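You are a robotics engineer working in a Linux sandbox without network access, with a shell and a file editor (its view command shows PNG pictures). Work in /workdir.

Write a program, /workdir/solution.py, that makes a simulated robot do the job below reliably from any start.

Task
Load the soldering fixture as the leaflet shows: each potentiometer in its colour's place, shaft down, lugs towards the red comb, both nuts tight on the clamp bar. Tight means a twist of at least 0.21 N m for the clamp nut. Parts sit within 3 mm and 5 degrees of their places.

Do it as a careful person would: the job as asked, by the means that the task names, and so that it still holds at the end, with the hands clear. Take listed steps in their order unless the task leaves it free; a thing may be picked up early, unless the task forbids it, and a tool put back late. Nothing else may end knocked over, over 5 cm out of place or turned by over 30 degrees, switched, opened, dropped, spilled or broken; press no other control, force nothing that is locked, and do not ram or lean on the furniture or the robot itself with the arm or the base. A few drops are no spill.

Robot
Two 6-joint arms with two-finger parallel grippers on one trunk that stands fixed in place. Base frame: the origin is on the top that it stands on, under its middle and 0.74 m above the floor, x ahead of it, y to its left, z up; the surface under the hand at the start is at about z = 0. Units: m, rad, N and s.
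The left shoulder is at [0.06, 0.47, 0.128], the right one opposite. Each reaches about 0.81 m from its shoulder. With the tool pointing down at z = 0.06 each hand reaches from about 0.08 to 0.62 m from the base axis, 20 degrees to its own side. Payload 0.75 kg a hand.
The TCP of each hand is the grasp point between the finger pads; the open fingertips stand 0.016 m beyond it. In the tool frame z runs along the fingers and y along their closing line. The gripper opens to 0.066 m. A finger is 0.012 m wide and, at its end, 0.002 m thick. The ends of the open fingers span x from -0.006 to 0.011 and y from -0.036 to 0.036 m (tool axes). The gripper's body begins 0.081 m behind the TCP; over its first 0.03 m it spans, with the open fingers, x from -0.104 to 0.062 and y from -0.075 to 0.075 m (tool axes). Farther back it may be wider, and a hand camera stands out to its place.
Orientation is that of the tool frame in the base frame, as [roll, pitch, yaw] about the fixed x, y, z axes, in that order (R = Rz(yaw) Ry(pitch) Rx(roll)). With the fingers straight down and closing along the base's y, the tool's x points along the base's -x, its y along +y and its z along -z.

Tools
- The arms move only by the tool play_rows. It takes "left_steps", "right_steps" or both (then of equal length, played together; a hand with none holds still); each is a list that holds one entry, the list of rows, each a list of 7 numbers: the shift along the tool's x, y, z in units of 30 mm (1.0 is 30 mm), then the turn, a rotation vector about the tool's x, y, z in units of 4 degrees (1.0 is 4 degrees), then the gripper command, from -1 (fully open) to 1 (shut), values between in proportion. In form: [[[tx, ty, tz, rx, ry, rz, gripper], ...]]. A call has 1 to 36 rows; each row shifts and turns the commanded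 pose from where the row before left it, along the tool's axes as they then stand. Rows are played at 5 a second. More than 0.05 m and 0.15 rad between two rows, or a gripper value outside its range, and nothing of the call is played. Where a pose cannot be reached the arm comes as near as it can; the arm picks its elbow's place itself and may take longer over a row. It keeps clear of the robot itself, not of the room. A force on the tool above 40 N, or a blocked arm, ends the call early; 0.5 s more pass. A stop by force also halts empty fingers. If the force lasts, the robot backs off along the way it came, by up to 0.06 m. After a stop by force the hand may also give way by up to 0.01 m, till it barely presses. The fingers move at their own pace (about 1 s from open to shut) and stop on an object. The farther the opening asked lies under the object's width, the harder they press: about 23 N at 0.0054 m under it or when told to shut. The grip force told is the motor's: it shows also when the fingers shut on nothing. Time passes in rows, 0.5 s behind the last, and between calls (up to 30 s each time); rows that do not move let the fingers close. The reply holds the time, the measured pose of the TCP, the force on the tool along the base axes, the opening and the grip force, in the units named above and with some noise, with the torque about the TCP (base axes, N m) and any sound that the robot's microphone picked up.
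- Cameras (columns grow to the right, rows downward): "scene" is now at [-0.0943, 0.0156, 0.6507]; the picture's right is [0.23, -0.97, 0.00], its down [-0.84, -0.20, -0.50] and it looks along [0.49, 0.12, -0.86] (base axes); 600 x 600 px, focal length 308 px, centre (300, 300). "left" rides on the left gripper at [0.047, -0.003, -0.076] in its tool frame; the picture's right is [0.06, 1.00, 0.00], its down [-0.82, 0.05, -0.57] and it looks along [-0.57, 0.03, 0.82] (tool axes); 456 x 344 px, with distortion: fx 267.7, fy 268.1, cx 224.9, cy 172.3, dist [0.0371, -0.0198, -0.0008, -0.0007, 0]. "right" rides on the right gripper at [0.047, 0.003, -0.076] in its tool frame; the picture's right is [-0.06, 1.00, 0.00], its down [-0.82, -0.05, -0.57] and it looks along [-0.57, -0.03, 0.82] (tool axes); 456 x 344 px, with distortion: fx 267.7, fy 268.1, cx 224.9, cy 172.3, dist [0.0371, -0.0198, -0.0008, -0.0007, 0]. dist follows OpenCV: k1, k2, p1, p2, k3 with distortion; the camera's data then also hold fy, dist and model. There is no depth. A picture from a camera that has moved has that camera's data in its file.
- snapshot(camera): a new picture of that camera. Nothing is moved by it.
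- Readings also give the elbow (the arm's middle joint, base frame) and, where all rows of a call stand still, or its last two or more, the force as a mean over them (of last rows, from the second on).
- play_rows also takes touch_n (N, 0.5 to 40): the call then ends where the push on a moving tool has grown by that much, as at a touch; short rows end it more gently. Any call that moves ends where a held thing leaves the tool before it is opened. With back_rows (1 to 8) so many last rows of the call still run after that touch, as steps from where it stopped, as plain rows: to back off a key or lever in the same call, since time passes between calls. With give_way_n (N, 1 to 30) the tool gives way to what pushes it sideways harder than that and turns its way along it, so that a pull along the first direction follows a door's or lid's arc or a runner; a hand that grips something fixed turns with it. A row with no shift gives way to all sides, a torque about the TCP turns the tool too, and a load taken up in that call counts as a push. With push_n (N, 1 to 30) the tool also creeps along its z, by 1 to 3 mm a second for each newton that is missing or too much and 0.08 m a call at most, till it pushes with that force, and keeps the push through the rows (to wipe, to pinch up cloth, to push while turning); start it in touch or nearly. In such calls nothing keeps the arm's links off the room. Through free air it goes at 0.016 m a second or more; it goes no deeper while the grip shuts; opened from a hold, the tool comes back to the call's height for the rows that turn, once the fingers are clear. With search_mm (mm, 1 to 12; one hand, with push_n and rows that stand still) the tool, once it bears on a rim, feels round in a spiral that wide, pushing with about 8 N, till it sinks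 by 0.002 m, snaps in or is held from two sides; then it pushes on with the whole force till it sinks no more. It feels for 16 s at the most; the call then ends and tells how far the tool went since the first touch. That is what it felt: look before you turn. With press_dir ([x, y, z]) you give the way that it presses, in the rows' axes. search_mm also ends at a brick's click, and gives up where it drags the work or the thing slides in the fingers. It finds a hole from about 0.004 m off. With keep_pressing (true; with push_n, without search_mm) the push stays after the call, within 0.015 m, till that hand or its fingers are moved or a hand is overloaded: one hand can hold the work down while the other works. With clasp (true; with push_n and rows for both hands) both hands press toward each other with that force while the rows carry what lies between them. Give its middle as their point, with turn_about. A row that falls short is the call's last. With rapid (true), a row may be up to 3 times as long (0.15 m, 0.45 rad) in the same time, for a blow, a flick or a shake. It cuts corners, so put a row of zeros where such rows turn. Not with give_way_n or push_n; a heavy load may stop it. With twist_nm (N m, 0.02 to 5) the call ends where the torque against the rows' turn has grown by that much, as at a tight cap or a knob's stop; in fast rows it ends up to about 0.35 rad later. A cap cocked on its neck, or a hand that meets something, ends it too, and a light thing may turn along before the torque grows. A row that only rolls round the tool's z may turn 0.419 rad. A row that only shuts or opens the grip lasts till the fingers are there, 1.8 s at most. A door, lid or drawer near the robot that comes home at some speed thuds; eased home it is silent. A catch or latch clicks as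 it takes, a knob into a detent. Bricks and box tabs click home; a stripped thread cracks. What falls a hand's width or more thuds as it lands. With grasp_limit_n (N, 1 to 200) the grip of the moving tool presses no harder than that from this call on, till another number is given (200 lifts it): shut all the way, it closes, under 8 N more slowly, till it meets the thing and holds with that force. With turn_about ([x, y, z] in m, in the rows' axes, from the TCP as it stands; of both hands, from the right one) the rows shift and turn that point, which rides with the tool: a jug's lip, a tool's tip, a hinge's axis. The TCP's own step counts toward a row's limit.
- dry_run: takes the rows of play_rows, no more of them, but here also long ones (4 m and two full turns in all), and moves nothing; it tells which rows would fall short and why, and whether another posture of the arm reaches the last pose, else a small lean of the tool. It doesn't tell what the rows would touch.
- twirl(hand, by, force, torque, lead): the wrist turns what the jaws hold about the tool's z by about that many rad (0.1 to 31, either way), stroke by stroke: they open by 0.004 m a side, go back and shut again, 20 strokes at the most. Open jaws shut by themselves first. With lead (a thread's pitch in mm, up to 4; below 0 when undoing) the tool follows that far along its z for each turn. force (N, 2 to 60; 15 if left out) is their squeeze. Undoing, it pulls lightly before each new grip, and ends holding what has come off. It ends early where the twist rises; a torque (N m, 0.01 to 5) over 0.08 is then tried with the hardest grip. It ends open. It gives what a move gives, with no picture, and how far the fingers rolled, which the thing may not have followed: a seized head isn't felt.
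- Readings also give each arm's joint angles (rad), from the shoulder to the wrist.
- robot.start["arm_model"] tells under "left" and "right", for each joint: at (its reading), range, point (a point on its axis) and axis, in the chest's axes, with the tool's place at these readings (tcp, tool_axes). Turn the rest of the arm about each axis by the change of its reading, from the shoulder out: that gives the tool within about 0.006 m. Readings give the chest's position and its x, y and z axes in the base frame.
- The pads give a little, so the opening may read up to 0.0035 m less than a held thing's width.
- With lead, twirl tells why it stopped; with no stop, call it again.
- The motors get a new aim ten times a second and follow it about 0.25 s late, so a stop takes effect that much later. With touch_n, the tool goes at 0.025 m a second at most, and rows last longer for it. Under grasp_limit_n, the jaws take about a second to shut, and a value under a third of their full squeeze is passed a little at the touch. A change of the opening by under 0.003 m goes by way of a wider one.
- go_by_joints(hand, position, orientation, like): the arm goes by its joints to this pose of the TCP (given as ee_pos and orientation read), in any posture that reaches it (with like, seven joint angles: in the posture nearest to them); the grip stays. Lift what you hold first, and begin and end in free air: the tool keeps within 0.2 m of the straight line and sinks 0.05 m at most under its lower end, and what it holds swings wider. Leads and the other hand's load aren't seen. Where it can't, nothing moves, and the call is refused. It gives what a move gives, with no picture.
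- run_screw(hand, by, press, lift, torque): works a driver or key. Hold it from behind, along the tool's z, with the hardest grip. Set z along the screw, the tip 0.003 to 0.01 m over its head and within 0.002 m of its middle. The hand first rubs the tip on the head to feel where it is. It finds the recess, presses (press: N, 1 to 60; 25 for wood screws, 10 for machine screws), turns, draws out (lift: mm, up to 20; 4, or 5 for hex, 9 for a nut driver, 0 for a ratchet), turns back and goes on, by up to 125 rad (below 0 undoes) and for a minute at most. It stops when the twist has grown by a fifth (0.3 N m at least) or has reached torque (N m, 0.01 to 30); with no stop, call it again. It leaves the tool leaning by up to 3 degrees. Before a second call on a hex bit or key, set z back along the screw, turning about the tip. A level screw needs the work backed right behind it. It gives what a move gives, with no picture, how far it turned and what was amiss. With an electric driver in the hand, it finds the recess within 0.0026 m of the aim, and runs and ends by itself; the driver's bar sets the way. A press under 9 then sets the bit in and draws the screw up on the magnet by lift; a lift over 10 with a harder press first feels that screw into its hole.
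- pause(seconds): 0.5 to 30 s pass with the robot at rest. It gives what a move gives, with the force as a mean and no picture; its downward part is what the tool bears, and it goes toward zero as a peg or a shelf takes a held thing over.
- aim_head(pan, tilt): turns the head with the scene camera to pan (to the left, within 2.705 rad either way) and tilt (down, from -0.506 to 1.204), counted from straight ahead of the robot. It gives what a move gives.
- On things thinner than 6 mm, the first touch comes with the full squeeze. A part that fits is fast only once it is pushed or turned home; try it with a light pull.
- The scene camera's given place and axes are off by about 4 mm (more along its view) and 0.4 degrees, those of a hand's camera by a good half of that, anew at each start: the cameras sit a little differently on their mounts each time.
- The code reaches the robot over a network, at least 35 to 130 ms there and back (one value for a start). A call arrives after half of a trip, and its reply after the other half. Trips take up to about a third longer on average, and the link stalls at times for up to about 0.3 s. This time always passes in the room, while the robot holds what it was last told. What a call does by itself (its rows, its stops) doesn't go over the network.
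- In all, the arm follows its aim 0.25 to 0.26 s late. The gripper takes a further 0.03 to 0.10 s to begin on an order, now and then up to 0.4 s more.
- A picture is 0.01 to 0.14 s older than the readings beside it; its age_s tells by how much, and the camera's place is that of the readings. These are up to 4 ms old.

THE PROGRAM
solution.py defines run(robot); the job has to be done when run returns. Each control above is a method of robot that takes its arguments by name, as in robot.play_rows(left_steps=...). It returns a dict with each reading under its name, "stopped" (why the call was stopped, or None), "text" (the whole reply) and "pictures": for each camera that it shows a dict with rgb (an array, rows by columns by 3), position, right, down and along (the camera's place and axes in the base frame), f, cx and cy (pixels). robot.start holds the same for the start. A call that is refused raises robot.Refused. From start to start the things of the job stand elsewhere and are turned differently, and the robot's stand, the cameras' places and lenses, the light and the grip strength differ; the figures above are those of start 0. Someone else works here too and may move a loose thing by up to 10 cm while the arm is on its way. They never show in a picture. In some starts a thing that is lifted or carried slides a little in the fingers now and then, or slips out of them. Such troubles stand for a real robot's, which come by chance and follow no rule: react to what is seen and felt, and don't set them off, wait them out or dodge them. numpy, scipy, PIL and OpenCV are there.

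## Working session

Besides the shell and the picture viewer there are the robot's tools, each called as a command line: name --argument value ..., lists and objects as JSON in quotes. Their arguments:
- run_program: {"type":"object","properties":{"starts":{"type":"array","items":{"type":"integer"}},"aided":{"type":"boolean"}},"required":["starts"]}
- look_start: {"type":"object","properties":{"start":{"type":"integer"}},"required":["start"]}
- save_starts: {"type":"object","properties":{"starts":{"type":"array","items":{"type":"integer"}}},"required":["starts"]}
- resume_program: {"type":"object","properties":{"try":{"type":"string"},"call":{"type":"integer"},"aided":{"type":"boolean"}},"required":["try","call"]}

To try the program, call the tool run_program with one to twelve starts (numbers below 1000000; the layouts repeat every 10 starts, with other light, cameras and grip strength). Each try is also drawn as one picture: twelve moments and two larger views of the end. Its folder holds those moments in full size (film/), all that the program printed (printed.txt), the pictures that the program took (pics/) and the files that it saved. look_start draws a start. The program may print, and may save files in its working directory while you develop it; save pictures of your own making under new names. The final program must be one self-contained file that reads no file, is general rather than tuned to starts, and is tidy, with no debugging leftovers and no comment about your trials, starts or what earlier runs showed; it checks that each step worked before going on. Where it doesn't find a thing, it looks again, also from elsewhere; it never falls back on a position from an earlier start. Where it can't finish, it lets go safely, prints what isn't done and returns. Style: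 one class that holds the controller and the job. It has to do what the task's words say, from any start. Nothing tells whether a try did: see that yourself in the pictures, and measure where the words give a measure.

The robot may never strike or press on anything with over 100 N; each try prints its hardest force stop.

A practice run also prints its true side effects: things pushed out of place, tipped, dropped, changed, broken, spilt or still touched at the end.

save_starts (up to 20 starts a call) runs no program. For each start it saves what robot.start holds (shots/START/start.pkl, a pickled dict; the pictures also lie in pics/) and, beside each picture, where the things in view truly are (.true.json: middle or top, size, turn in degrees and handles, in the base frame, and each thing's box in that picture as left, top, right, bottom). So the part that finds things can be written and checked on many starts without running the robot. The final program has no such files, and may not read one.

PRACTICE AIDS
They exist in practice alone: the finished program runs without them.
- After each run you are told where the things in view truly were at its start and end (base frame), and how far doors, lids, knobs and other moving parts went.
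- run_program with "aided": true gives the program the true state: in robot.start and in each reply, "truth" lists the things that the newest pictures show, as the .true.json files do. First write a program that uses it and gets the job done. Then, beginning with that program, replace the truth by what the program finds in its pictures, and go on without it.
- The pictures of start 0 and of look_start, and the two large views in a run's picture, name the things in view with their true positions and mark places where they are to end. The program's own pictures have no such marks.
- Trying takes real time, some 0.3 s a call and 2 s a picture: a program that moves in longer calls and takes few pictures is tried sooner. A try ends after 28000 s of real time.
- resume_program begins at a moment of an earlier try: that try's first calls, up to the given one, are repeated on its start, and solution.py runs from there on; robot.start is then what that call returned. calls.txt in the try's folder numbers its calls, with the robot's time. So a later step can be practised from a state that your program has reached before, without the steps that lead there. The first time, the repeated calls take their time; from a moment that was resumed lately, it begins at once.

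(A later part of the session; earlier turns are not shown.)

```bash
cd /workdir && cat src/25_find.py src/30_motion.py
```

```text
    # ------------------------------------------------------------------ finding things

    def on_bench(self, points, margin=0.0):
        x, y = apply(inverse(self.pose("plate")), points).T[:2] / MM
        return (BENCH_X[0] + margin < x) & (x < BENCH_X[1] - margin) & (BENCH_Y[0] + margin < y) & (y < BENCH_Y[1] - margin)

    def plan_view(self, view, height, skip):
        """The picture laid on a level plane in cells of 2 mm: colours, which cells show, and where they are."""
        x, y = np.meshgrid(np.arange(-0.12, 0.7, 2 * MM), np.arange(-0.42, 0.68, 2 * MM))
        cells = np.stack([x, y, np.full_like(x, height)], axis=-1)
        pixels = np.float32(self.pixels(view, apply(inverse(self.eye(view)), cells)))
        shown = cv2.remap(self.uncovered(view, skip), pixels, None, cv2.INTER_NEAREST) > 0
        if "plate" in self.things:
            shown &= self.on_bench(cells.reshape(-1, 3), -30).reshape(x.shape)
        return cv2.remap(view.rgb, pixels, None, cv2.INTER_LINEAR), shown, cells

    def pattern(self, kind, rgb, table):
        """Spots on a block (x and y in mm, weight) and a field over the plan view on which they add up where it lies."""
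        if kind == "nest":
            dark = tone_of(rgb, "dark")
            spots = [(x, 0, 1 / 14) for x in (-STUD_X, *PLACES_X[:-1], STUD_X)]
            spots += [(x + s * 8.8, -11.5, 1 / 45) for x in PLACES_X for s in ENDS]
            field = 5 * (cv2.GaussianBlur(dark, (0, 0), 0.8) - cv2.GaussianBlur(dark, (0, 0), 2.5))
            tinted = cv2.dilate(np.uint8(tone_of(rgb, "wood") > 0.7), np.ones((3, 3)))
            return np.array(spots), np.clip(field, -0.5, 1 - tinted)
        low, high = self.shapes[kind].boxes[0] / MM
        x, y = np.meshgrid(np.arange(low[0] - 13, high[0] + 14, 2), np.arange(low[1] - 13, high[1] + 14, 2))
        outside = np.maximum.reduce([low[0] - x, x - high[0], low[1] - y, y - high[1]])
        weights = (outside < 0) / np.sum(outside < 0) - (outside > 4) / np.sum(outside > 4)
        tone = {"plate": "dark", "rack": "wood", "comb": "red", "clamp": "orange"}[kind]
        field = 1.3 * (tone_of(rgb, tone) - tone_of(table, tone))
        if kind == "clamp":
            field -= 2 * np.maximum(tone_of(rgb, "red") - 0.6, 0)
        if kind == "comb":
            field -= np.maximum(tone_of(rgb, "green") + 0.6, 0)
        return np.column_stack([x.ravel(), y.ravel(), weights.ravel()]), np.clip(field, 0, 1)

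    def best_pattern(self, view, kind, yaws):
        """The score and level pose at which a block's pattern fits best."""
        height = self.shapes[kind].boxes[0, 1, 2] * (1 if kind == "nest" else 0.8)
        rgb, shown, cells = self.plan_view(view, height, [kind, *self.named("nut", *COLOURS)])
        spots, field = self.pattern(kind, rgb, np.median(rgb[shown], axis=0))
        best = (-np.inf, None)
        for yaw in yaws:
            kernel = np.zeros((221, 221), np.float32)
            column, row = (apply(spin(z=yaw), spots * (0.5, 0.5, 0))[:, :2] + 110).round().astype(int).T
            np.add.at(kernel, (row, column), spots[:, 2])
            scores = cv2.filter2D(np.float32(field * shown), -1, kernel, borderType=cv2.BORDER_CONSTANT)
            _, score, _, (column, row) = cv2.minMaxLoc(scores)
            if score > best[0]:
                best = (score, frame((*cells[row, column, :2], 0), (0, 0, yaw)))
        return best

    def find_block(self, view, kind):
        """Looks for the plate, the rack or a bar anywhere in the picture and notes it if its outline fits there."""
        yaws = {"plate": np.arange(-130, -50, 2), "nest": np.arange(0, 360, 1.5)}.get(kind, np.arange(-90, 90, 2.5))
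        score, pose = self.best_pattern(view, kind, yaws * DEG)
        self.put(kind, kind, pose, [4, 4, 0.05, 0.05, 0.05, 1.2])
        if score < 0.25 or self.fit([view], [kind], [kind]).get(kind, 0) < self.MATCH:
            self.forget(kind)
        return kind in self.things

    def find_leaflet(self, view):
        """The leaflet leans behind the plate; its outline tells just where."""
        self.put("leaflet", "leaflet", self.pose("plate") @ frame((0, 0.175, 0), (-30 * DEG, 0, 0)), [14, 14, 2, 0.5, 0.3, 2])
        before = self.belief()
        seen = self.fit([view], ["leaflet"], ["leaflet"]).get("leaflet", 0) >= self.MATCH
        pose = self.pose("leaflet") @ shift(y=0 if seen else -0.015)
        self.come_back(before)
        self.put("leaflet", "leaflet", pose, [0] * 6)

    def new_name(self, kind):
        self.count += 1
        return f"{kind} {self.count}"

    def colour_spots(self, view, colour):
        """Pixels of the patches of this colour that have a potentiometer's size and lie on the bench."""
        strength, eye, clear = tone_of(view.rgb, colour), self.eye(view), self.free_pixels(view)
        mask = cv2.morphologyEx(np.uint8(strength > 0.26), cv2.MORPH_CLOSE, np.ones((2, 2)))
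        _, labels, stats, centres = cv2.connectedComponentsWithStats(mask)
        points = self.on_level(view, centres, 0.02)
        depth = apply(inverse(eye), points)[:, 2]
        sizes = stats[:, 4] / (0.016 * view.focal[0] / depth) ** 2
        for label in np.flatnonzero(sizes[1:] > 8) + 1:
            cv2.fillConvexPoly(clear, cv2.convexHull(cv2.findNonZero(np.uint8(labels == label))), 0)
        likely = (0.25 < sizes) & (sizes < 4.5) & (stats[:, 4] >= 5) & self.on_bench(points) & ((view.camera == "scene") | (depth < 0.45))
        likely &= ~self.hidden(eye[:3, 3], points, {view.camera, *self.things} - {"leaflet"})
        return [centres[k] for k in np.flatnonzero(likely) if strength[labels == k].max() > 0.38 and clear[labels == k].mean() > 0.8]

    def pot_pixel(self, view, name):
        """Where a potentiometer's body should show, and its size there."""
        point = apply(inverse(self.eye(view)) @ self.pose(name), BODY)
        return self.pixels(view, point), 0.016 * view.focal[0] / max(point[2], 0.02)

    def offsets(self, view, name, spots):
        """How far from a potentiometer's body the rays through these pixels pass."""
        origin = self.eye(view)[:3, 3]
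        rays = unit(self.on_level(view, spots, 0) - origin) if spots else np.zeros((0, 3))
        return np.linalg.norm(np.cross(rays, apply(self.pose(name), BODY) - origin), axis=1)

    def spot_pots(self, view):
        """Notes the potentiometers that are new in this picture and forgets the loose ones that have gone."""
        for colour in COLOURS:
            spots, vague = self.colour_spots(view, colour), self.unexamined()
            claimed = np.zeros(len(spots), bool)
            for name in sorted(self.named(colour), key=lambda name: (name in vague) + self.offsets(view, name, spots).min(initial=1)):
                offsets = self.offsets(view, name, spots)
                if name in vague and np.any(offsets + claimed < 0.038):
                    self.note_pot(name, colour, view, spots[np.argmin(offsets + claimed)])
                elif (name in vague and np.any(offsets < 0.022)) or self.has_gone(view, name):
                    self.forget(name)
                    continue
                claimed |= self.offsets(view, name, spots) < 0.022
            while not claimed.all():
                self.note_pot(name := self.new_name(colour), colour, view, spots[claimed.argmin()])
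                claimed |= self.offsets(view, name, spots) < 0.022

    def note_pot(self, name, colour, view, pixel):
        """Notes a potentiometer of which only the place in a picture is known."""
        self.put(name, colour, shift(*self.on_level(view, pixel, 0.02)[0, :2]), [6, 6, 6, 1, 1, 1])

    def has_gone(self, view, name):
        """Whether a loose potentiometer's place is in plain sight and shows nothing of its colour."""
        thing, (pixel, size) = self.things[name], self.pot_pixel(view, name)
        inside = np.all((pixel > 1.5 * size) & (pixel < np.subtract(view.rgb.shape[1::-1], 1.5 * size)))
        if thing.hand or thing.seated or size < 5 or not inside:
            return False
        free = cv2.getRectSubPix(np.float32(self.uncovered(view, [name, "plate"])), (int(1.5 * size) + 1,) * 2, tuple(pixel))
        return free.min() > 0.5 and tone_of(cv2.getRectSubPix(view.rgb, (int(size),) * 2, tuple(pixel)), thing.kind).max() < 0.3

    def spot_nuts(self, view):
        """Notes the dark discs of a nut's size that are new in this picture."""
        rgb, shown, cells = self.plan_view(view, 0.011, self.named(*COLOURS))
        light = np.where(shown, rgb.max(axis=2), np.median(rgb[shown]))
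        radius = np.hypot(*np.meshgrid(*[np.arange(-26, 27, 2)] * 2))
        inner, ring = radius < 12.5, np.abs(radius - 22) < 3.5
        score = cv2.filter2D(np.log(light + 8), -1, ring / ring.sum() - inner / inner.sum(), borderType=cv2.BORDER_REPLICATE)
        score = np.pad(score[13:-13, 13:-13], 13)
        while score.max() > 0.35:
            row, column = np.unravel_index(score.argmax(), score.shape)
            cv2.circle(score, (int(column), int(row)), 12, 0, -1)
            patch = light[row - 13:row + 14, column - 13:column + 14]
            if np.percentile(patch[inner], 88) < 0.68 * np.percentile(patch[ring], 30) and self.on_bench(cells[row, column]):
                name = self.new_name("nut")
                self.put(name, "nut", shift(*cells[row, column, :2]), [3, 3, 0.05, 0.05, 0.05, 0.05])
                if self.fit([view], [name], [name]).get(name, 0) < self.MATCH:
                    self.forget(name)

    def pot_evidence(self, view, name):
        """For each pixel, how much it speaks for body, disc, lug board, shaft and lug."""
        rgb, size = view.rgb, self.pot_pixel(view, name)[1]
        coloured = np.clip(8 * (tone_of(rgb, self.things[name].kind) - 0.33), -2, 2)
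        light = np.log(rgb.mean(axis=2) + 8)
        around = np.log(cv2.medianBlur(np.uint8(rgb.mean(axis=2).clip(0, 255)), 2 * int(size) + 1) + 8.0)
        brown = np.minimum.reduce([8 * tone_of(rgb, "wood") - 1.1, 20 * tone_of(rgb, "red"), (140 - rgb[..., 1]) / 15])
        tinted = np.ptp(rgb, axis=2) > 0.22 * rgb.max(axis=2)
        shaft = np.clip(8 * cv2.GaussianBlur(np.abs(light - around), (0, 0), size / 25) - 0.5, -0.5, 0.5)
        lug = np.clip(14 * (light - cv2.GaussianBlur(light, (0, 0), size / 9)) - 0.4, -0.8, 1.5)
        disc = np.clip(3 * (light - np.log(70)), -1.5, 0.6) - np.maximum(coloured, 0)
        board = np.clip(brown, -1.5, 2) * self.uncovered(view, ["plate", "nest", *self.named(*COLOURS)])
        fields = np.stack([coloured, disc, board, np.where(tinted, -0.5, shaft), np.where(coloured > 0, -1, lug)])
        return np.pad(fields * self.free_pixels(view), ((0, 0), (1, 1), (1, 1)))

    def pot_scores(self, view, evidence, poses):
        """The evidence that a potentiometer's visible surface gathers at each of these poses."""
        eye, surface = self.eye(view), self.surface
        turns, centres = poses[:, :3, :3], poses[:, :3] @ np.r_[BODY, 1]
        origin = np.einsum("hji,hj->hi", turns, eye[:3, 3] - centres)
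        sight = origin[:, None] - surface.points
        facing = np.maximum(np.einsum("hpi,pi->hp", unit(sight), surface.normals), 0)
        half = np.array([7.7, 7.7, 5.7]) * MM
        low, high = (-half - surface.points) / (sight + 1e-9), (half - surface.points) / (sight + 1e-9)
        enter, leave = np.minimum(low, high).max(axis=2), np.maximum(low, high).min(axis=2)
        points = (surface.points @ turns.transpose(0, 2, 1) + centres[:, None] - eye[:3, 3]) @ eye[:3, :3]
        column, row = np.clip(self.pixels(view, points).round() + 1, 0, np.subtract(evidence.shape[:0:-1], 1)).astype(int).T
        weights = facing * ((enter > leave) | (leave < 0)) * surface.areas / points[..., 2] ** 2
        return np.sum(weights * evidence[surface.looks, row.T, column.T], axis=1) * view.focal[0] ** 2

    def pot_judge(self, views, name):
        """A function that tells how well each of some poses of a potentiometer explains these pictures."""
        seen = [(view, self.pot_evidence(view, name), self.pot_pixel(view, name)[1]) for view in views]
        return lambda poses: sum(self.pot_scores(view, evidence, poses) / size ** 2 for view, evidence, size in seen)

    def best_twin(self, name, judge):
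        """The best of the poses that give a potentiometer's body its present outline, and by how much it is better."""
        twins = np.array([self.pose(name) @ shift(*BODY) @ spin(y=flip * np.pi) @ spin(z=quarter * np.pi / 2) @ shift(*-BODY)
                          for flip in range(2) for quarter in range(4)])
        scores = judge(twins)
        return twins[scores.argmax()], scores.max() - scores[0]

    def lowest(self, kind, pose):
        return apply(pose, self.shapes[kind].cloud)[:, 2].min()

    def pot_guesses(self, view, name, pixel, judge):
        """Poses for a potentiometer whose body shows at a pixel, one from each way to rest, the best first."""
        colour, ray = self.things[name].kind, unit(self.on_level(view, pixel, 0)[0] - self.eye(view)[:3, 3])
        found = []
        for rest in pot_rests():
            height = -self.lowest(colour, rest @ shift(*-BODY))
            poses = np.array([frame(self.on_level(view, pixel, height + up * MM)[0], (0, 0, yaw * DEG)) @ rest
                              for up in (0, 12, 24, 34) for yaw in range(0, 360, 10)])
            for width in (1, 0.8, 0.6, 0.45, 0.3):
                poses = np.repeat(poses[np.argsort(-judge(poses @ shift(*-BODY)))[:8]], 12, axis=0)
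                noise = self.random.normal(size=(len(poses), 7)) * width * (np.arange(len(poses)) % 12 > 0)[:, None]
                poses[:, :3, :3] = Rotation.from_rotvec(noise[:, :3] * 7 * DEG).as_matrix() @ poses[:, :3, :3]
                poses[:, :3, 3] += noise[:, 3:6] * 0.8 * MM + noise[:, 6:] * ray * 4 * MM
            scores = judge(poses := poses @ shift(*-BODY))
            found.append((scores.max(), poses[scores.argmax()]))
        return [pose for _, pose in sorted(found, key=lambda pair: -pair[0])]

    def fit_pot(self, views, name, guess, spread):
        """Fits a potentiometer's outline from a guess whose spread is given about its body, in the room's axes."""
        self.put(name, self.things[name].kind, guess, [0] * 6)
        self.loosen(name, in_units(spread), inverse(guess) @ shift(*apply(guess, BODY)))
        return self.fit(views, [name], [name]).get(name, 0)

    def identify(self, views, name):
        """Finds how a potentiometer stands or lies, from close pictures. True if a pose fits them."""
        view, colour = views[-1], self.things[name].kind
        offsets = self.offsets(view, name, spots := self.colour_spots(view, colour))
        if offsets.min(initial=1) > 0.026:
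            return False
        judge, free = self.pot_judge(views, name), [2.5, 2.5, 2.5, 6, 6, 6]
        before, options = self.belief(), []
        for guess in self.pot_guesses(view, name, spots[offsets.argmin()], judge)[:3]:
            match = self.fit_pot(views, name, guess, free)
            twin, _ = self.best_twin(name, judge)
            options.append((judge(twin[None])[0] + match, twin))
            self.come_back(before)
        match = self.fit_pot(views, name, max(options, key=lambda option: option[0])[1], free)
        if self.bring_to_rest(views, name, match) < self.MATCH:
            return False
        self.things[name].examined = True
        self.spot_pots(view)
        return True

    def bring_to_rest(self, views, name, match):
        """Fits a potentiometer anew as resting on the table, squarely if it may be, unless that matches clearly worse."""
        pose, before = self.pose(name), self.belief()
        centre, up = apply(pose, BODY), max(np.vstack([pose[:3, :3].T, -pose[:3, :3].T]), key=lambda axis: axis[2])
        square = shift(*centre) @ frame(turn=unit(np.cross(up, (0, 0, 1))) * np.arccos(min(up[2], 1))) @ shift(*-centre) @ pose
        for rest, tilt, most in ((square, 0.3, 20), (pose, 2, 90)):
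            gap = self.lowest(self.things[name].kind, rest)
            if up[2] > np.cos(most * DEG) and gap < 4 * MM:
                if (resting := self.fit_pot(views, name, shift(z=-gap) @ rest, [1.5, 1.5, 0.3, tilt, tilt, 2])) > match - 0.08:
                    return resting
                self.come_back(before)
        return match

    # ------------------------------------------------------------------ moving

    def note(self, reply):
        """Takes in a reply's readings; the fine TCP position sharpens the coarsely rounded angles."""
        for hand, arm in self.arms.items():
            q = arm.signs * np.array(reply[hand + "_joint angles"])[arm.joints]
            read, tcp, twists = self.read_pose(reply, hand), self.links(hand, q)[-1], self.joint_twists(hand, q)
            rows = np.vstack([12 * (twists[:3] + np.cross(twists[3:].T, tcp[:3, 3]).T), twists[3:], np.eye(6)])
            misses = np.r_[12 * (read - tcp)[:3, 3], turn_of(read @ inverse(tcp)), np.zeros(6)]
            arm.q = q + np.linalg.lstsq(rows, misses, rcond=None)[0]
            arm.opening, arm.push = reply[hand + "_opening"], reply[hand + "_wrist_force"][2]
            arm.twist = reply[hand + "_wrist_torque"][2]
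        return reply

    def play(self, hand, aims):
        """Commands these joint angles, one set a row; a row that would be too long is split. False if rows fell short."""
        arm = self.arms[hand]
        rows, ends, whole = [], [], True
        for aim in aims:
            start = ends[-1] if ends else arm.aim
            step = inverse(self.links(hand, start)[-1]) @ self.links(hand, aim)[-1]
            parts = int(max(np.linalg.norm(step[:3, 3]) / 0.046, np.linalg.norm(turn_of(step)) / 0.14)) + 1
            if np.array_equal(aim[:5], start[:5]):
                parts = int(abs(aim[5] - start[5]) / 0.4) + 1
            for part in range(1, parts + 1):
                before = ends[-1] if ends else arm.aim
                ends.append(start + (aim - start) * part / parts)
                step = inverse(self.links(hand, before)[-1]) @ self.links(hand, ends[-1])[-1]
                rows.append(np.r_[step[:3, 3] / 0.03, turn_of(step) / (4 * DEG), arm.grip].round(9).tolist())
        for first in range(0, len(rows), 36):
            reply = self.note(self.robot.play_rows(**{hand + "_steps": [rows[first:first + 36]]}))
            arm.aim = ends[first:first + 36][-1]
            if reply["stopped"] or "out of reach" in reply["text"]:
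                self.guess_aim(hand)
                whole = False
            if reply["stopped"]:
                raise RuntimeError(f"the {hand} arm stopped: {reply['stopped']}")
        return whole

    def guess_aim(self, hand):
        """Notes that the arm's aim is known only roughly, as after a stop."""
        arm = self.arms[hand]
        arm.aim = arm.q - (self.lag(hand, arm.q, True) + self.lag(hand, arm.q, False)) / 2
        arm.aim_known = False

    def regain_aim(self, hand):
        """Gives the arm an aim that is known exactly, about where it is; for free air."""
        arm = self.arms[hand]
        self.guess_aim(hand)
        pose = self.links(hand, arm.aim)[-1]
        readings = np.zeros(7)
        readings[arm.joints] = arm.signs * arm.aim
        self.note(self.robot.go_by_joints(hand=hand, position=pose[:3, 3].tolist(), like=readings.tolist(),
                                          orientation=Rotation.from_matrix(pose[:3, :3]).as_euler("xyz").tolist()))
        arm.aim_known = True

    def lag(self, hand, q, rising):
        """How far each joint comes to rest off its aim, by the way that it came; the shoulder's grows with its load."""
        _, shoulder, elbow, _, wrist, tcp = self.links(hand, np.r_[0, q[1:]])
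        lever = np.dot((0.3, 0.45, 0.25), [link[0, 3] - shoulder[0, 3] for link in (elbow, wrist, tcp)])
        sag = np.eye(6)[1] * max(lever, 0.08)
        weight = np.array([0, 0.008, 0.014, 0, 0, 0]) * (self.load_of(hand) == "nest")
        return self.arms[hand].learnt + weight + np.where(rising, self.RISING_LAG + 0.015 * sag, self.FALLING_LAG + 0.108 * sag)

    def slack(self, hand):
        """How far each joint's aim has to go before the joint turns back."""
        return self.lag(hand, self.arms[hand].q, False) - self.lag(hand, self.arms[hand].q, True)

    def glide(self, hand, path, touching=False):
        """Drives the joints along a path of one set of angles a row, and learns their lag unless they may touch."""
        arm = self.arms[hand]
        q, aim, rising, slack = arm.q, arm.aim, arm.rising, self.slack(hand)
        aims, moved = [], np.zeros(6, bool)
        for goal in path:
            moving = np.abs(goal - q) > np.where((goal > q) == rising, 1e-4, 0.05 * slack)
            turning = moving & ((goal > q) != rising)
            rising = rising ^ turning
            if turning.any():
                aim = np.where(turning, q - self.lag(hand, q, rising), aim)
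                aims.append(aim)
            q = np.where(moving, goal, q)
            aim = np.where(moving, q - self.lag(hand, q, rising), aim)
            aims.append(aim)
            moved |= moving
        arm.rising = rising
        whole = self.play(hand, aims)
        if not touching and np.linalg.norm((self.tool(hand) - self.tool(hand, q))[:3, 3]) > 0.022:
            raise RuntimeError(f"the {hand} hand did not get where it was sent")
        if whole and not touching and arm.push < self.TOUCH:
            surprise = moved * (arm.q - arm.aim - self.lag(hand, arm.q, rising))
            arm.learnt = arm.learnt + 0.5 * np.clip(surprise, -0.02, 0.02)

    def line(self, hand, pose, pace=0.012, touching=False):
        """Moves the tool straight to a pose nearby."""
        start = self.tool(hand)
        step, turn = (pose - start)[:3, 3], turn_of(inverse(start) @ pose)
        rows = max(np.linalg.norm(step), 0.15 * np.linalg.norm(turn)) / pace
        path = [self.joints_for(hand, shift(*share * step) @ start @ frame(turn=share * turn)) for share in ramp(rows)]
        if any(q is None for q in path):
            raise RuntimeError(f"the {hand} hand cannot reach along a line")
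        self.glide(hand, path, touching)

    def lift(self, hand, height):
        """Raises the arm's aim straight up, wherever it lies, as far as the arm reaches and its links stay clear."""
        arm, room = self.arms[hand], self.room(hand)
        start, least = self.links(hand, arm.aim)[-1], min(self.gaps(hand, arm.aim, room, arm.opening)[0], 6 * MM) - 2 * MM
        aims = (self.solve(hand, shift(z=share * height) @ start) for share in ramp(height / 0.01))
        self.play(hand, takewhile(lambda aim: aim is not None and self.gaps(hand, aim, room, arm.opening)[0] > least, aims))

    def roll(self, hand, angle):
        """Rolls the wrist briskly to this angle of its joint."""
        arm = self.arms[hand]
        arm.rising = np.r_[arm.rising[:5], angle > arm.aim[5]]
        self.play(hand, [np.r_[arm.aim[:5], angle]])

    def grip(self, hand, opening):
        """Opens the fingers so far, or shuts them for an opening of zero."""
        arm = self.arms[hand]
        arm.grip = 1 - 2 * opening / FULL_OPENING
        self.play(hand, [arm.aim])

    def rates(self, hand, key):
        """How each joint moves a frame that rides on the tool, in that frame's axes."""
        to_key = inverse(self.tool(hand) @ key) @ self.footing(hand)
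        return adjoint(to_key) @ self.joint_twists(hand, self.arms[hand].q + self.value(hand)[:6])

    def correction(self, hand, key, goal, tolerance):
        """Joint steps that bring a frame on the tool to a goal. A joint stays if moving it would blur more than
        it mends, as after a turn back."""
        arm, slack, scale = self.arms[hand], self.slack(hand), in_units(tolerance)
        rows = self.rates(hand, key) / scale[:, None]
        wanted = twist_of(inverse(self.tool(hand) @ key) @ goal) / scale
        options = []
        for used in map(np.array, product((False, True), repeat=6)):
            step = np.zeros(6)
            step[used] = np.linalg.lstsq(rows[:, used], wanted, rcond=None)[0]
            blur = used * np.where((step > 0) == arm.rising, 8e-4, 1.2e-3 + 0.06 * slack)
            options.append((np.sum((wanted - rows @ step) ** 2) + np.sum((rows * blur) ** 2) + used.any(), step))
        return min(options, key=lambda option: option[0])[1]

    def settle(self, hand, key, goal, tolerance):
        """Nudges the joints till a frame on the tool is about at a goal. Returns how far off it stays."""
        for _ in range(4):
            step = self.correction(hand, key, goal, tolerance)
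            if not step.any() or self.arms[hand].push > 2 * self.TOUCH:
                break
            self.glide(hand, [self.arms[hand].q + step])
        return np.linalg.norm((self.tool(hand) @ key - goal)[:3, 3])
```

```bash
cd /workdir && cat src/35_plan.py src/40_look.py src/60_job.py
```

```text
    # ------------------------------------------------------------------ keeping clear

    def reach(self, hand, pose):
        """Joint angles for this tool pose, or None if there are none that work well."""
        q = self.joints_for(hand, pose)
        return q if q is not None and np.all((self.POSTURES[:, 0] < q) & (q < self.POSTURES[:, 1])) else None

    def radius(self, hand, pose):
        return np.linalg.norm((pose[:3, 3] - self.arms[hand].shoulder)[:2])

    def whim(self, pose):
        """A cost for tool poses like those of this step's setbacks, and a random one, so that another way gets tried."""
        alike = sum(np.linalg.norm((pose - other)[:2, 3]) < 0.04 and np.sum(pose[:3, :3] * other[:3, :3]) > 2.87
                    for other in self.setbacks)
        return 2 * alike + self.random.random() * min(len(self.setbacks), 4)

    def load_of(self, hand):
        return next((name for name, thing in self.things.items() if thing.hand == hand), None)

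    def scenery(self):
        """(pose, bulk) of the walls, of what stands along them, and of the leaflet with the space behind it."""
        bench, leaflet = (self.pose(name) if name in self.things else shift(z=-2) for name in ("plate", "leaflet"))
        return [(bench, self.WALLS_BULK), (bench, self.CLUTTER_BULK), (leaflet, self.LEAFLET_BULK)]

    def room(self, hand, skip=()):
        """What this arm must not meet: the walls alone, and everything."""
        scenery = self.scenery()
        return merged(scenery[:1]), merged(scenery + self.bodies([hand, self.load_of(hand), "leaflet", *skip]))

    def gaps(self, hand, q, room, opening, load=None):
        """How clear the arm's links and the hand with its load are of the room, and how high the hand is."""
        upper_arm, forearm, gripper = self.arm_bodies(hand, q, opening)
        carried = [gripper] + ([(gripper[0] @ self.local_pose(load), self.shapes[self.things[load].kind])] if load else [])
        foot, spread = (*self.arms[hand].shoulder[:2], 0.022), (opening - 0.04) / 2
        shy = np.linalg.norm(apply(gripper[0], self.KEEP_OFF[:, :3]) - foot, axis=1) - self.KEEP_OFF[:, 3] - max(spread, 0)
        return np.array([min(distance(*upper_arm, room[0]), distance(*forearm, room[1]), *shy),
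                         min(distance(*body, room[1]) for body in carried),
                         min(apply(pose, body.cloud)[:, 2].min() for pose, body in carried)])

    def rows_between(self, hand, start, goal):
        """How many rows a move by the joints takes."""
        step = inverse(self.links(hand, start)[-1]) @ self.links(hand, goal)[-1]
        return max(np.linalg.norm(step[:3, 3]) / 0.04, np.linalg.norm(turn_of(step)) / 0.125, np.abs(goal - start).max() / 0.135)

    def waypoints(self, hand, start, goal, scatter):
        """Places to pass through: above both ends, farther in and out, in the open between them, and scattered about these."""
        found = []
        for q, out, up in product((start, goal), (0, 0.05, 0.12, -0.06, -0.14), (0.025, 0.07, 0.15)):
            found.append(self.reach(hand, shift(out * np.cos(q[0]), out * np.sin(q[0]), up) @ self.tool(hand, q)))
        for share, radius, height in product((0, 0.5, 1), (0.3, 0.42), (0.15, 0.27)):
            base = start[0] + share * (goal[0] - start[0])
            place = (*self.arms[hand].shoulder[:2] + radius * np.array([np.cos(base), np.sin(base)]), height)
            if (q := self.reach(hand, tool_down(place, base))) is not None:
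                found += [np.r_[q[:5], roll] for roll in {0: [start[5]], 1: [goal[5]]}.get(share, [start[5], goal[5]])]
        farthest = max(LIFTING_REACH, self.radius(hand, self.tool(hand, goal)) + MM) if self.load_of(hand) == "nest" else np.inf
        found = [q for q in found if q is not None]
        if scatter:
            found += [np.clip(q + scatter * self.random.normal(size=6), *self.POSTURES.T) for q in found + [start, goal] * 8]
        return [q for q in found if self.radius(hand, self.tool(hand, q)) < farthest]

    def route(self, hand, goal, margin, scatter):
        """The quickest chain of joint moves to a goal that keeps a margin (less near its ends), or None."""
        start, opening, room, load = self.arms[hand].q, self.arms[hand].opening, self.room(hand), self.load_of(hand)
        ends = [(self.tool(hand, q)[:3, 3], self.gaps(hand, q, room, opening, load)) for q in (start, goal)]

        def clear(q):
            place = self.tool(hand, q)[:3, 3]
            need = np.min([gaps - MM + 12 * margin * np.linalg.norm(place - end) * np.array([0.3, 1, 3]) for end, gaps in ends]
                          + [(margin, margin, 0.036 + margin)], axis=0)
            return np.all(self.gaps(hand, q, room, opening, load) >= need)

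        def passable(a, b):
            count = int(self.rows_between(hand, a, b) * 2.5) + 3
            shares = sorted((np.arange(count) + 0.5) / count, key=lambda share: share * count * 0.618 % 1)
            return all(clear(a + (b - a) * share) for share in [0.03, 0.97, *shares])

        if passable(start, goal):
            return [start, goal]
        nodes = [start, goal, *filter(clear, self.waypoints(hand, start, goal, scatter))]
        costs = np.array([[self.rows_between(hand, a, b) + 3 for b in nodes] for a in nodes])
        costs[0, 1], passed = np.inf, set()
        while (before := dijkstra(costs, indices=0, return_predecessors=True)[1])[1] >= 0:
            chain = [1]
            while chain[0]:
                chain.insert(0, before[chain[0]])
            for edge in set(zip(chain, chain[1:])) - passed:
                if not passable(nodes[edge[0]], nodes[edge[1]]):
                    costs[edge] = costs[edge[::-1]] = np.inf
                    break
                passed.add(edge)
            else:
                return [nodes[index] for index in chain]
        return None

    def travel(self, hand, pose, opening=None):
        """Brings the tool to a pose by a clear way; an empty hand may narrow before that or widen after it."""
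        arm, self.goal = self.arms[hand], pose
        if not arm.aim_known:
            self.regain_aim(hand)
        if opening and opening < arm.opening - 1.5 * MM:
            self.grip(hand, opening)
        goal = self.joints_for(hand, pose)
        chains = (self.route(hand, goal, margin * MM, scatter) for margin, scatter in ((18, 0), (9, 0.06), (4, 0.1), (4, 0.2)))
        if goal is None or not (chain := next(filter(None, chains), None)):
            raise RuntimeError(f"the {hand} arm has no clear way")
        care = 1.6 if self.load_of(hand) == "nest" else 1
        self.glide(hand, [a + (b - a) * share for a, b in zip(chain, chain[1:])
                          for share in ramp(max(care * self.rows_between(hand, a, b), 1.1))])
        if opening and opening > arm.opening + 1.5 * MM:
            self.grip(hand, opening)

    def park(self, hand):
        """Takes an arm to its side, out of the other's way and the head's view."""
        pose = tool_down((0.33, 0.42 * SIDE[hand], 0.28), 0)
        if np.abs(twist_of(inverse(self.tool(hand)) @ pose) / in_units([40, 40, 40, 20, 20, 20])).max() > 1:
            self.travel(hand, pose)

    def park_both(self):
        for hand in ("right", "left"):
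            self.park(hand)

    # ------------------------------------------------------------------ looking

    def view(self, camera):
        return self.make_view(camera, self.robot.snapshot(camera=camera)["pictures"][camera])

    def look(self, views, name=None):
        """Fits everything known to these pictures, with a wider search for one thing."""
        names = [each for each in self.things if each not in ("leaflet", *self.unexamined())]
        large = [each for each in self.named("plate", "rack", *BARS) if each != name and not self.things[each].hand]
        match = self.fit(views, names, large, [name] if name else [])
        if name in match and self.things[name].kind in COLOURS and self.best_twin(name, self.pot_judge(views, name))[1] > 0.25:
            match[name] = 0
        return match

    def face(self, hand, point, span, headings=range(0, 360, 30), leans=(0, 15, -15, 30, -30, 45), skip=(), anew=False):
        """Brings a hand's camera to see a point from a distance, in the open part of its picture; `anew`: from another side."""
        mount, options, room = self.mount(hand), [], self.room(hand)
        sight = mount[:3, 3] + span * np.array([-np.sin(17 * DEG), 0, np.cos(17 * DEG)])
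        side = unit((self.tool(hand) @ mount)[:3, 3] - point)
        for heading, lean, farther in product(headings, leans, (0, 0.035, 0.08)):
            pose = tool_down(point, heading * DEG, lean * DEG) @ shift(*-sight * (1 + farther / span))
            if (q := self.reach(hand, pose)) is not None:
                change = np.arccos(min(side @ unit((pose @ mount)[:3, 3] - point), 1))
                cost = self.rows_between(hand, self.arms[hand].q, q) + abs(lean - leans[0]) / 2 + farther / 0.003
                options.append((cost + 2 * anew * max(32 - change / DEG, 0) + 5 * self.whim(pose), q, pose))
        for _, q, pose in sorted(options, key=lambda option: option[0]):
            if np.all(self.gaps(hand, q, room, FULL_OPENING) > (0.012, 0.02, 0.05)) and not self.hidden(
                    (pose @ mount)[:3, 3], np.array([point]), [hand, *skip])[0]:
                return self.travel(hand, pose, FULL_OPENING)
        raise RuntimeError(f"the {hand} camera has no clear view")

    def calibrate(self, hand):
        """Looks at the bench in several postures, so that the arm's errors become known."""
        plate = self.pose("plate")
        if hand == "left":
            plans = [((-170, -25), 0.3, 0, 0), ((-160, -25), 0.22, -90, 15), ((-160, -25), 0.19, 60, -15), ((150, -25), 0.2, -60, 20)]
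        else:
            plans = [((230, -50), 0.3, 60, 0), ((170, -30), 0.22, 90, 20), ((270, -60), 0.2, 0, -10), ((250, -90), 0.2, 160, 0)]
        self.park(self.other(hand))
        good = 0
        for place, span, heading, lean in plans:
            self.face(hand, apply(plate, np.array([*place, 30]) * MM), span, [heading + turn for turn in (0, 30, -30, 60, -60)],
                      [lean + more for more in (0, 15, -15, 30)], self.named(*COLOURS, "nut"))
            view = self.view(hand)
            large = self.named("plate", "rack", *BARS)
            good += max(self.fit([view], large + self.named("nut"), large).values(), default=0) > 0.7
        if good < 2:
            raise RuntimeError(f"the {hand} camera's pictures do not fit the bench")

    def survey(self):
        """Looks over the bench from the head: notes the parts that are new or have moved, forgets those gone."""
        view = self.view("scene")
        match = self.look([view])
        for kind in reversed(BARS):
            if kind not in self.things or not self.things[kind].seated:
                self.find_block(view, kind)
        for name in self.named("nut"):
            if not self.things[name].seated and match.get(name, 0) < 0.7:
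                self.forget(name)
        step = self.open_step()
        if step and step.kind == "nut" and not step.part:
            self.start_nut(self.new_name("nut"), step)
            if self.fit([view], [step.part]).get(step.part, 0) < 0.7:
                self.drop_nut(step)
        self.spot_pots(view)
        self.spot_nuts(view)

    def seek(self, kind):
        """Looks for a missing part from the head, then with the hands' cameras all over the bench."""
        self.park_both()
        self.survey()
        for x, y in ((0, -40), (-170, 60), (-300, 0), (-170, -150), (0, -200), (40, 110), (200, -180), (220, 60), (350, -100)):
            if self.loose(kind):
                return
            hand = "left" if x < 100 else "right"
            self.park(self.other(hand))
            try:
                self.face(hand, apply(self.pose("plate"), (x * MM, y * MM, 0.02)), 0.27, skip=list(self.things))
            except RuntimeError as trouble:
                print("trouble:", trouble)
                continue
            view = self.view(hand)
            self.look([view])
            if kind in BARS:
                self.find_block(view, kind)
            self.spot_pots(view)
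            self.spot_nuts(view)
        if not self.loose(kind):
            raise RuntimeError(f"no loose {kind} part is in sight")

    def examine(self, name):
        """Finds how a potentiometer stands, from two sides close by."""
        hand = "left" if self.radius("left", self.pose(name)) < 0.62 else "right"
        self.park(self.other(hand))
        self.things[name].examined, views = False, []
        while name in self.things and len(views) < 2:
            for view in views:
                self.keep(view)
            self.face(hand, apply(self.pose(name), BODY), 0.145, skip=self.named(*COLOURS), anew=bool(views))
            views.append(self.view(hand))
            self.look(views[-1:])
            self.spot_pots(views[-1])
        if name not in self.things or not self.identify(views, name):
            if name in self.things:
                self.forget(name)
            raise RuntimeError("a potentiometer was not where it had been seen")

    # ------------------------------------------------------------------ the job

    @staticmethod
    def steps():
        """The leaflet's steps: the part, what it sits on and how, the height at which it enters, the tool's most lean."""
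        def step(label, kind, base, place, rise, yaws=(0,), lean=30):
            seats = [frame(np.multiply(place, MM), (0, 0, yaw * DEG)) for yaw in yaws]
            return SimpleNamespace(label=label, kind=kind, base=base, seats=seats, rise=rise * MM, lean=lean,
                                   part=None, seat=None, turned=0, done=False)
        clamp_seat, stud = NEST_TOP + POT_TOP - SHAFT, STUD_TOP - PLATE_TOP
        nut_seat = clamp_seat + CLAMP_TOP
        listed = [step("the nest bar", "nest", "plate", (0, 0, PLATE_TOP), stud),
                  step("the comb", "comb", "plate", (0, PIN_Y, PLATE_TOP), PIN_TOP - PLATE_TOP, (0, 180))]
        listed += [step(f"the {colour} potentiometer for place {k + 1}", colour, "nest", (x, 0, NEST_TOP - SHAFT), SHAFT, lean=50)
                   for colour in COLOURS for k, x in enumerate(PLACES_X) if PLACE_COLOURS[k] == colour]
        listed.append(step("the clamp bar", "clamp", "nest", (0, 0, clamp_seat), stud - clamp_seat, (0, 180)))
        left, right = (step(f"the {side} nut", "nut", "nest", (-s * STUD_X, 0, nut_seat), stud - nut_seat, range(0, 360, 90), 0)
                       for side, s in SIDE.items())
        return listed + [left, right] + [SimpleNamespace(label=f"tightening {nut.label}", kind="twist", nut=nut, done=False)
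                                         for nut in (right, left, right)]

    def open_step(self):
        return next((step for step in self.todo if not step.done), None)

    def find_fixture(self):
        """Finds the fixture and all about it, if need be with the arms out of the way and the head turned."""
        start = self.note(self.robot.start)
        for hand in SIDE:
            self.fit_fingers(self.make_view(hand, start["pictures"][hand]))
        view = self.make_view("scene", start["pictures"]["scene"])
        gazes = [(0.25, 0.85), (-0.15, 1.05), (0.65, 1.05), (0.25, 1.05)]
        while not self.find_block(view, "plate"):
            if not gazes:
                raise RuntimeError("the fixture's plate is not in sight")
            self.park_both()
            pan, tilt = gazes.pop()
            self.note(self.robot.aim_head(pan=pan, tilt=tilt))
            view = self.view("scene")
        self.put("plate", "plate", self.pose("plate"), [0] * 6)
        self.find_leaflet(view)
        self.find_block(view, "rack")
        self.park_both()
        self.survey()

    def loose(self, *kinds):
        return [name for name in self.named(*kinds) if not self.things[name].seated]

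    def tries(self, name):
        """How often a part has been gone for where it lies."""
        return sum(np.linalg.norm(place - self.pose(name)[:2, 3]) < 0.03 for place in self.tried)

    def choose(self, kind):
        """The loose part of a kind to take next: one that lies on the fixture, else one little tried and near."""
        if not self.loose(kind):
            self.seek(kind)
        name = min(self.loose(kind), key=lambda name: (self.tries(name) - 2 * self.on_fixture(name),
                                                       np.linalg.norm((self.pose(name) - self.tool("left"))[:2, 3])))
        self.tried.append(self.pose(name)[:2, 3])
        return name

    def fetch(self, step):
        """Takes up a part for a step, by way of the table if it must be turned over or handed across."""
        name = None
        for _ in range(10):
            if name not in self.things:
                name = self.choose(step.kind)
            if name in self.unexamined():
                self.examine(name)
            if move := self.plan(name, step):
                self.pick(move.hand, name, move.grasp)
                if move.spot is None:
                    return name, move.seat
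                self.put_down(name, move.spot)
            elif not (other := self.blocker(name, step)):
                self.grab(name)
            elif other in self.unexamined():
                self.examine(other)
            elif self.things[other].kind == step.kind and not self.tries(other):
                name = other
            else:
                self.move_aside(other)
        raise RuntimeError(f"{step.label} does not come to hand")

    def load(self, step):
        """Does one step, or what is left of it."""
        if step.part:
            self.visit_nut(step)
        else:
            name, seat = self.fetch(step)
            self.insert(name, step, seat)
            if step.kind == "nut":
                self.start_nut(name, step)
                self.grip("left", self.wide(name))
            else:
                self.seat(name, step, seat)
        if step.kind == "nut":
            self.run_down(step)
        step.done = True

    def inspect(self, *kinds):
        """Looks along the fixture from close by; returns the steps of these kinds whose parts do not sit right."""
        steps = [step for step in self.todo if step.kind in kinds]
        for step in steps:
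            spread = [0.3, 0.3, 0.6, 1, 1, 1] if step.kind in COLOURS else [0.2, 0.2, 0.5, 0.2, 0.15, 0.05]
            self.loosen(step.part, in_units(spread))
        self.park("right")
        best = Counter()
        for x in (-95, 0, 95):
            self.face("left", apply(self.pose("plate"), (x * MM, 0, 0.04)), 0.16, (0, -30, 30, -60), skip=list(self.things))
            best |= self.look([self.view("left")])
        return [step for step in steps if best[step.part] < self.MATCH or not self.sits(step)]

    def on_fixture(self, name):
        x, y, _ = apply(inverse(self.pose("plate")) @ self.pose(name), self.shapes[self.things[name].kind].cloud).T / MM
        return np.any((np.abs(x) < 158) & (-76 < y) & (y < 22))

    def clear_fixture(self, step):
        """Takes loose parts that have come to lie on the fixture, and that this step has no use for, to the table."""
        for name in self.loose(*set(WIDTH) - {step.kind}):
            if name in self.things and self.on_fixture(name):
                self.move_aside(name)

    def free_hand(self, hand):
        """After a trouble: opens an empty hand, sets down what a hand still holds, and lifts it clear."""
        arm, name = self.arms[hand], self.load_of(hand)
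        if name and arm.opening < 5 * MM:
            self.forget(name)
        elif name:
            self.set_aside(name)
        if arm.grip > 0.99:
            self.grip(hand, max(arm.opening + 0.008, 0.025))
        if (low := 0.11 - self.tool(hand)[2, 3]) > 0:
            self.lift(hand, low)

    def recover(self):
        """Frees both hands and looks over the bench anew."""
        self.note(self.robot.pause(seconds=1))
        for hand in SIDE:
            self.free_hand(hand)
        self.park_both()
        self.survey()

    def advance(self):
        """Does the next thing that is open."""
        step = self.open_step()
        if self.uncalibrated:
            self.calibrate(self.uncalibrated[0])
            self.uncalibrated.pop(0)
        elif step.kind == "twist":
            self.tighten(step.nut)
            step.done = True
        elif step.kind == "clamp" and (wrong := self.inspect(*COLOURS)):
            for step in wrong:
                self.things[step.part].seated = self.things[step.part].examined = step.done = False
                step.part = None
            raise RuntimeError(f"{step.label} does not sit right")
        else:
            self.clear_fixture(step)
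            self.load(step)

    def work(self):
        """The whole job. A trouble is met by freeing the hands, looking again and going on from what is found."""
        troubles, upset = defaultdict(list), False
        self.find_fixture()
        while self.open_step() and len(self.setbacks) < 10:
            try:
                if upset:
                    self.recover()
                upset = False
                self.advance()
            except (RuntimeError, self.robot.Refused) as trouble:
                print("trouble:", trouble)
                troubles[sum(step.done for step in self.todo)].append(self.goal)
                upset = True
            self.setbacks = troubles[sum(step.done for step in self.todo)]
        if not self.open_step():
            for step in self.inspect("clamp", "nut"):
                step.done = False

    def finish(self):
        """Leaves the hands empty and clear, and tells what is not done."""
        for action, hand in product((self.free_hand, self.park), ("right", "left")):
            try:
                action(hand)
            except (RuntimeError, self.robot.Refused) as trouble:
                print("trouble:", trouble)
        undone = dict.fromkeys(step.label for step in self.todo if not step.done)
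        print("Not done: " + ", ".join(undone) if undone else "The fixture is loaded and both nuts are tight.")


def run(robot):
    loader = FixtureLoader(robot)
    try:
        loader.work()
    except (RuntimeError, robot.Refused) as trouble:
        print("trouble:", trouble)
    loader.finish()
```

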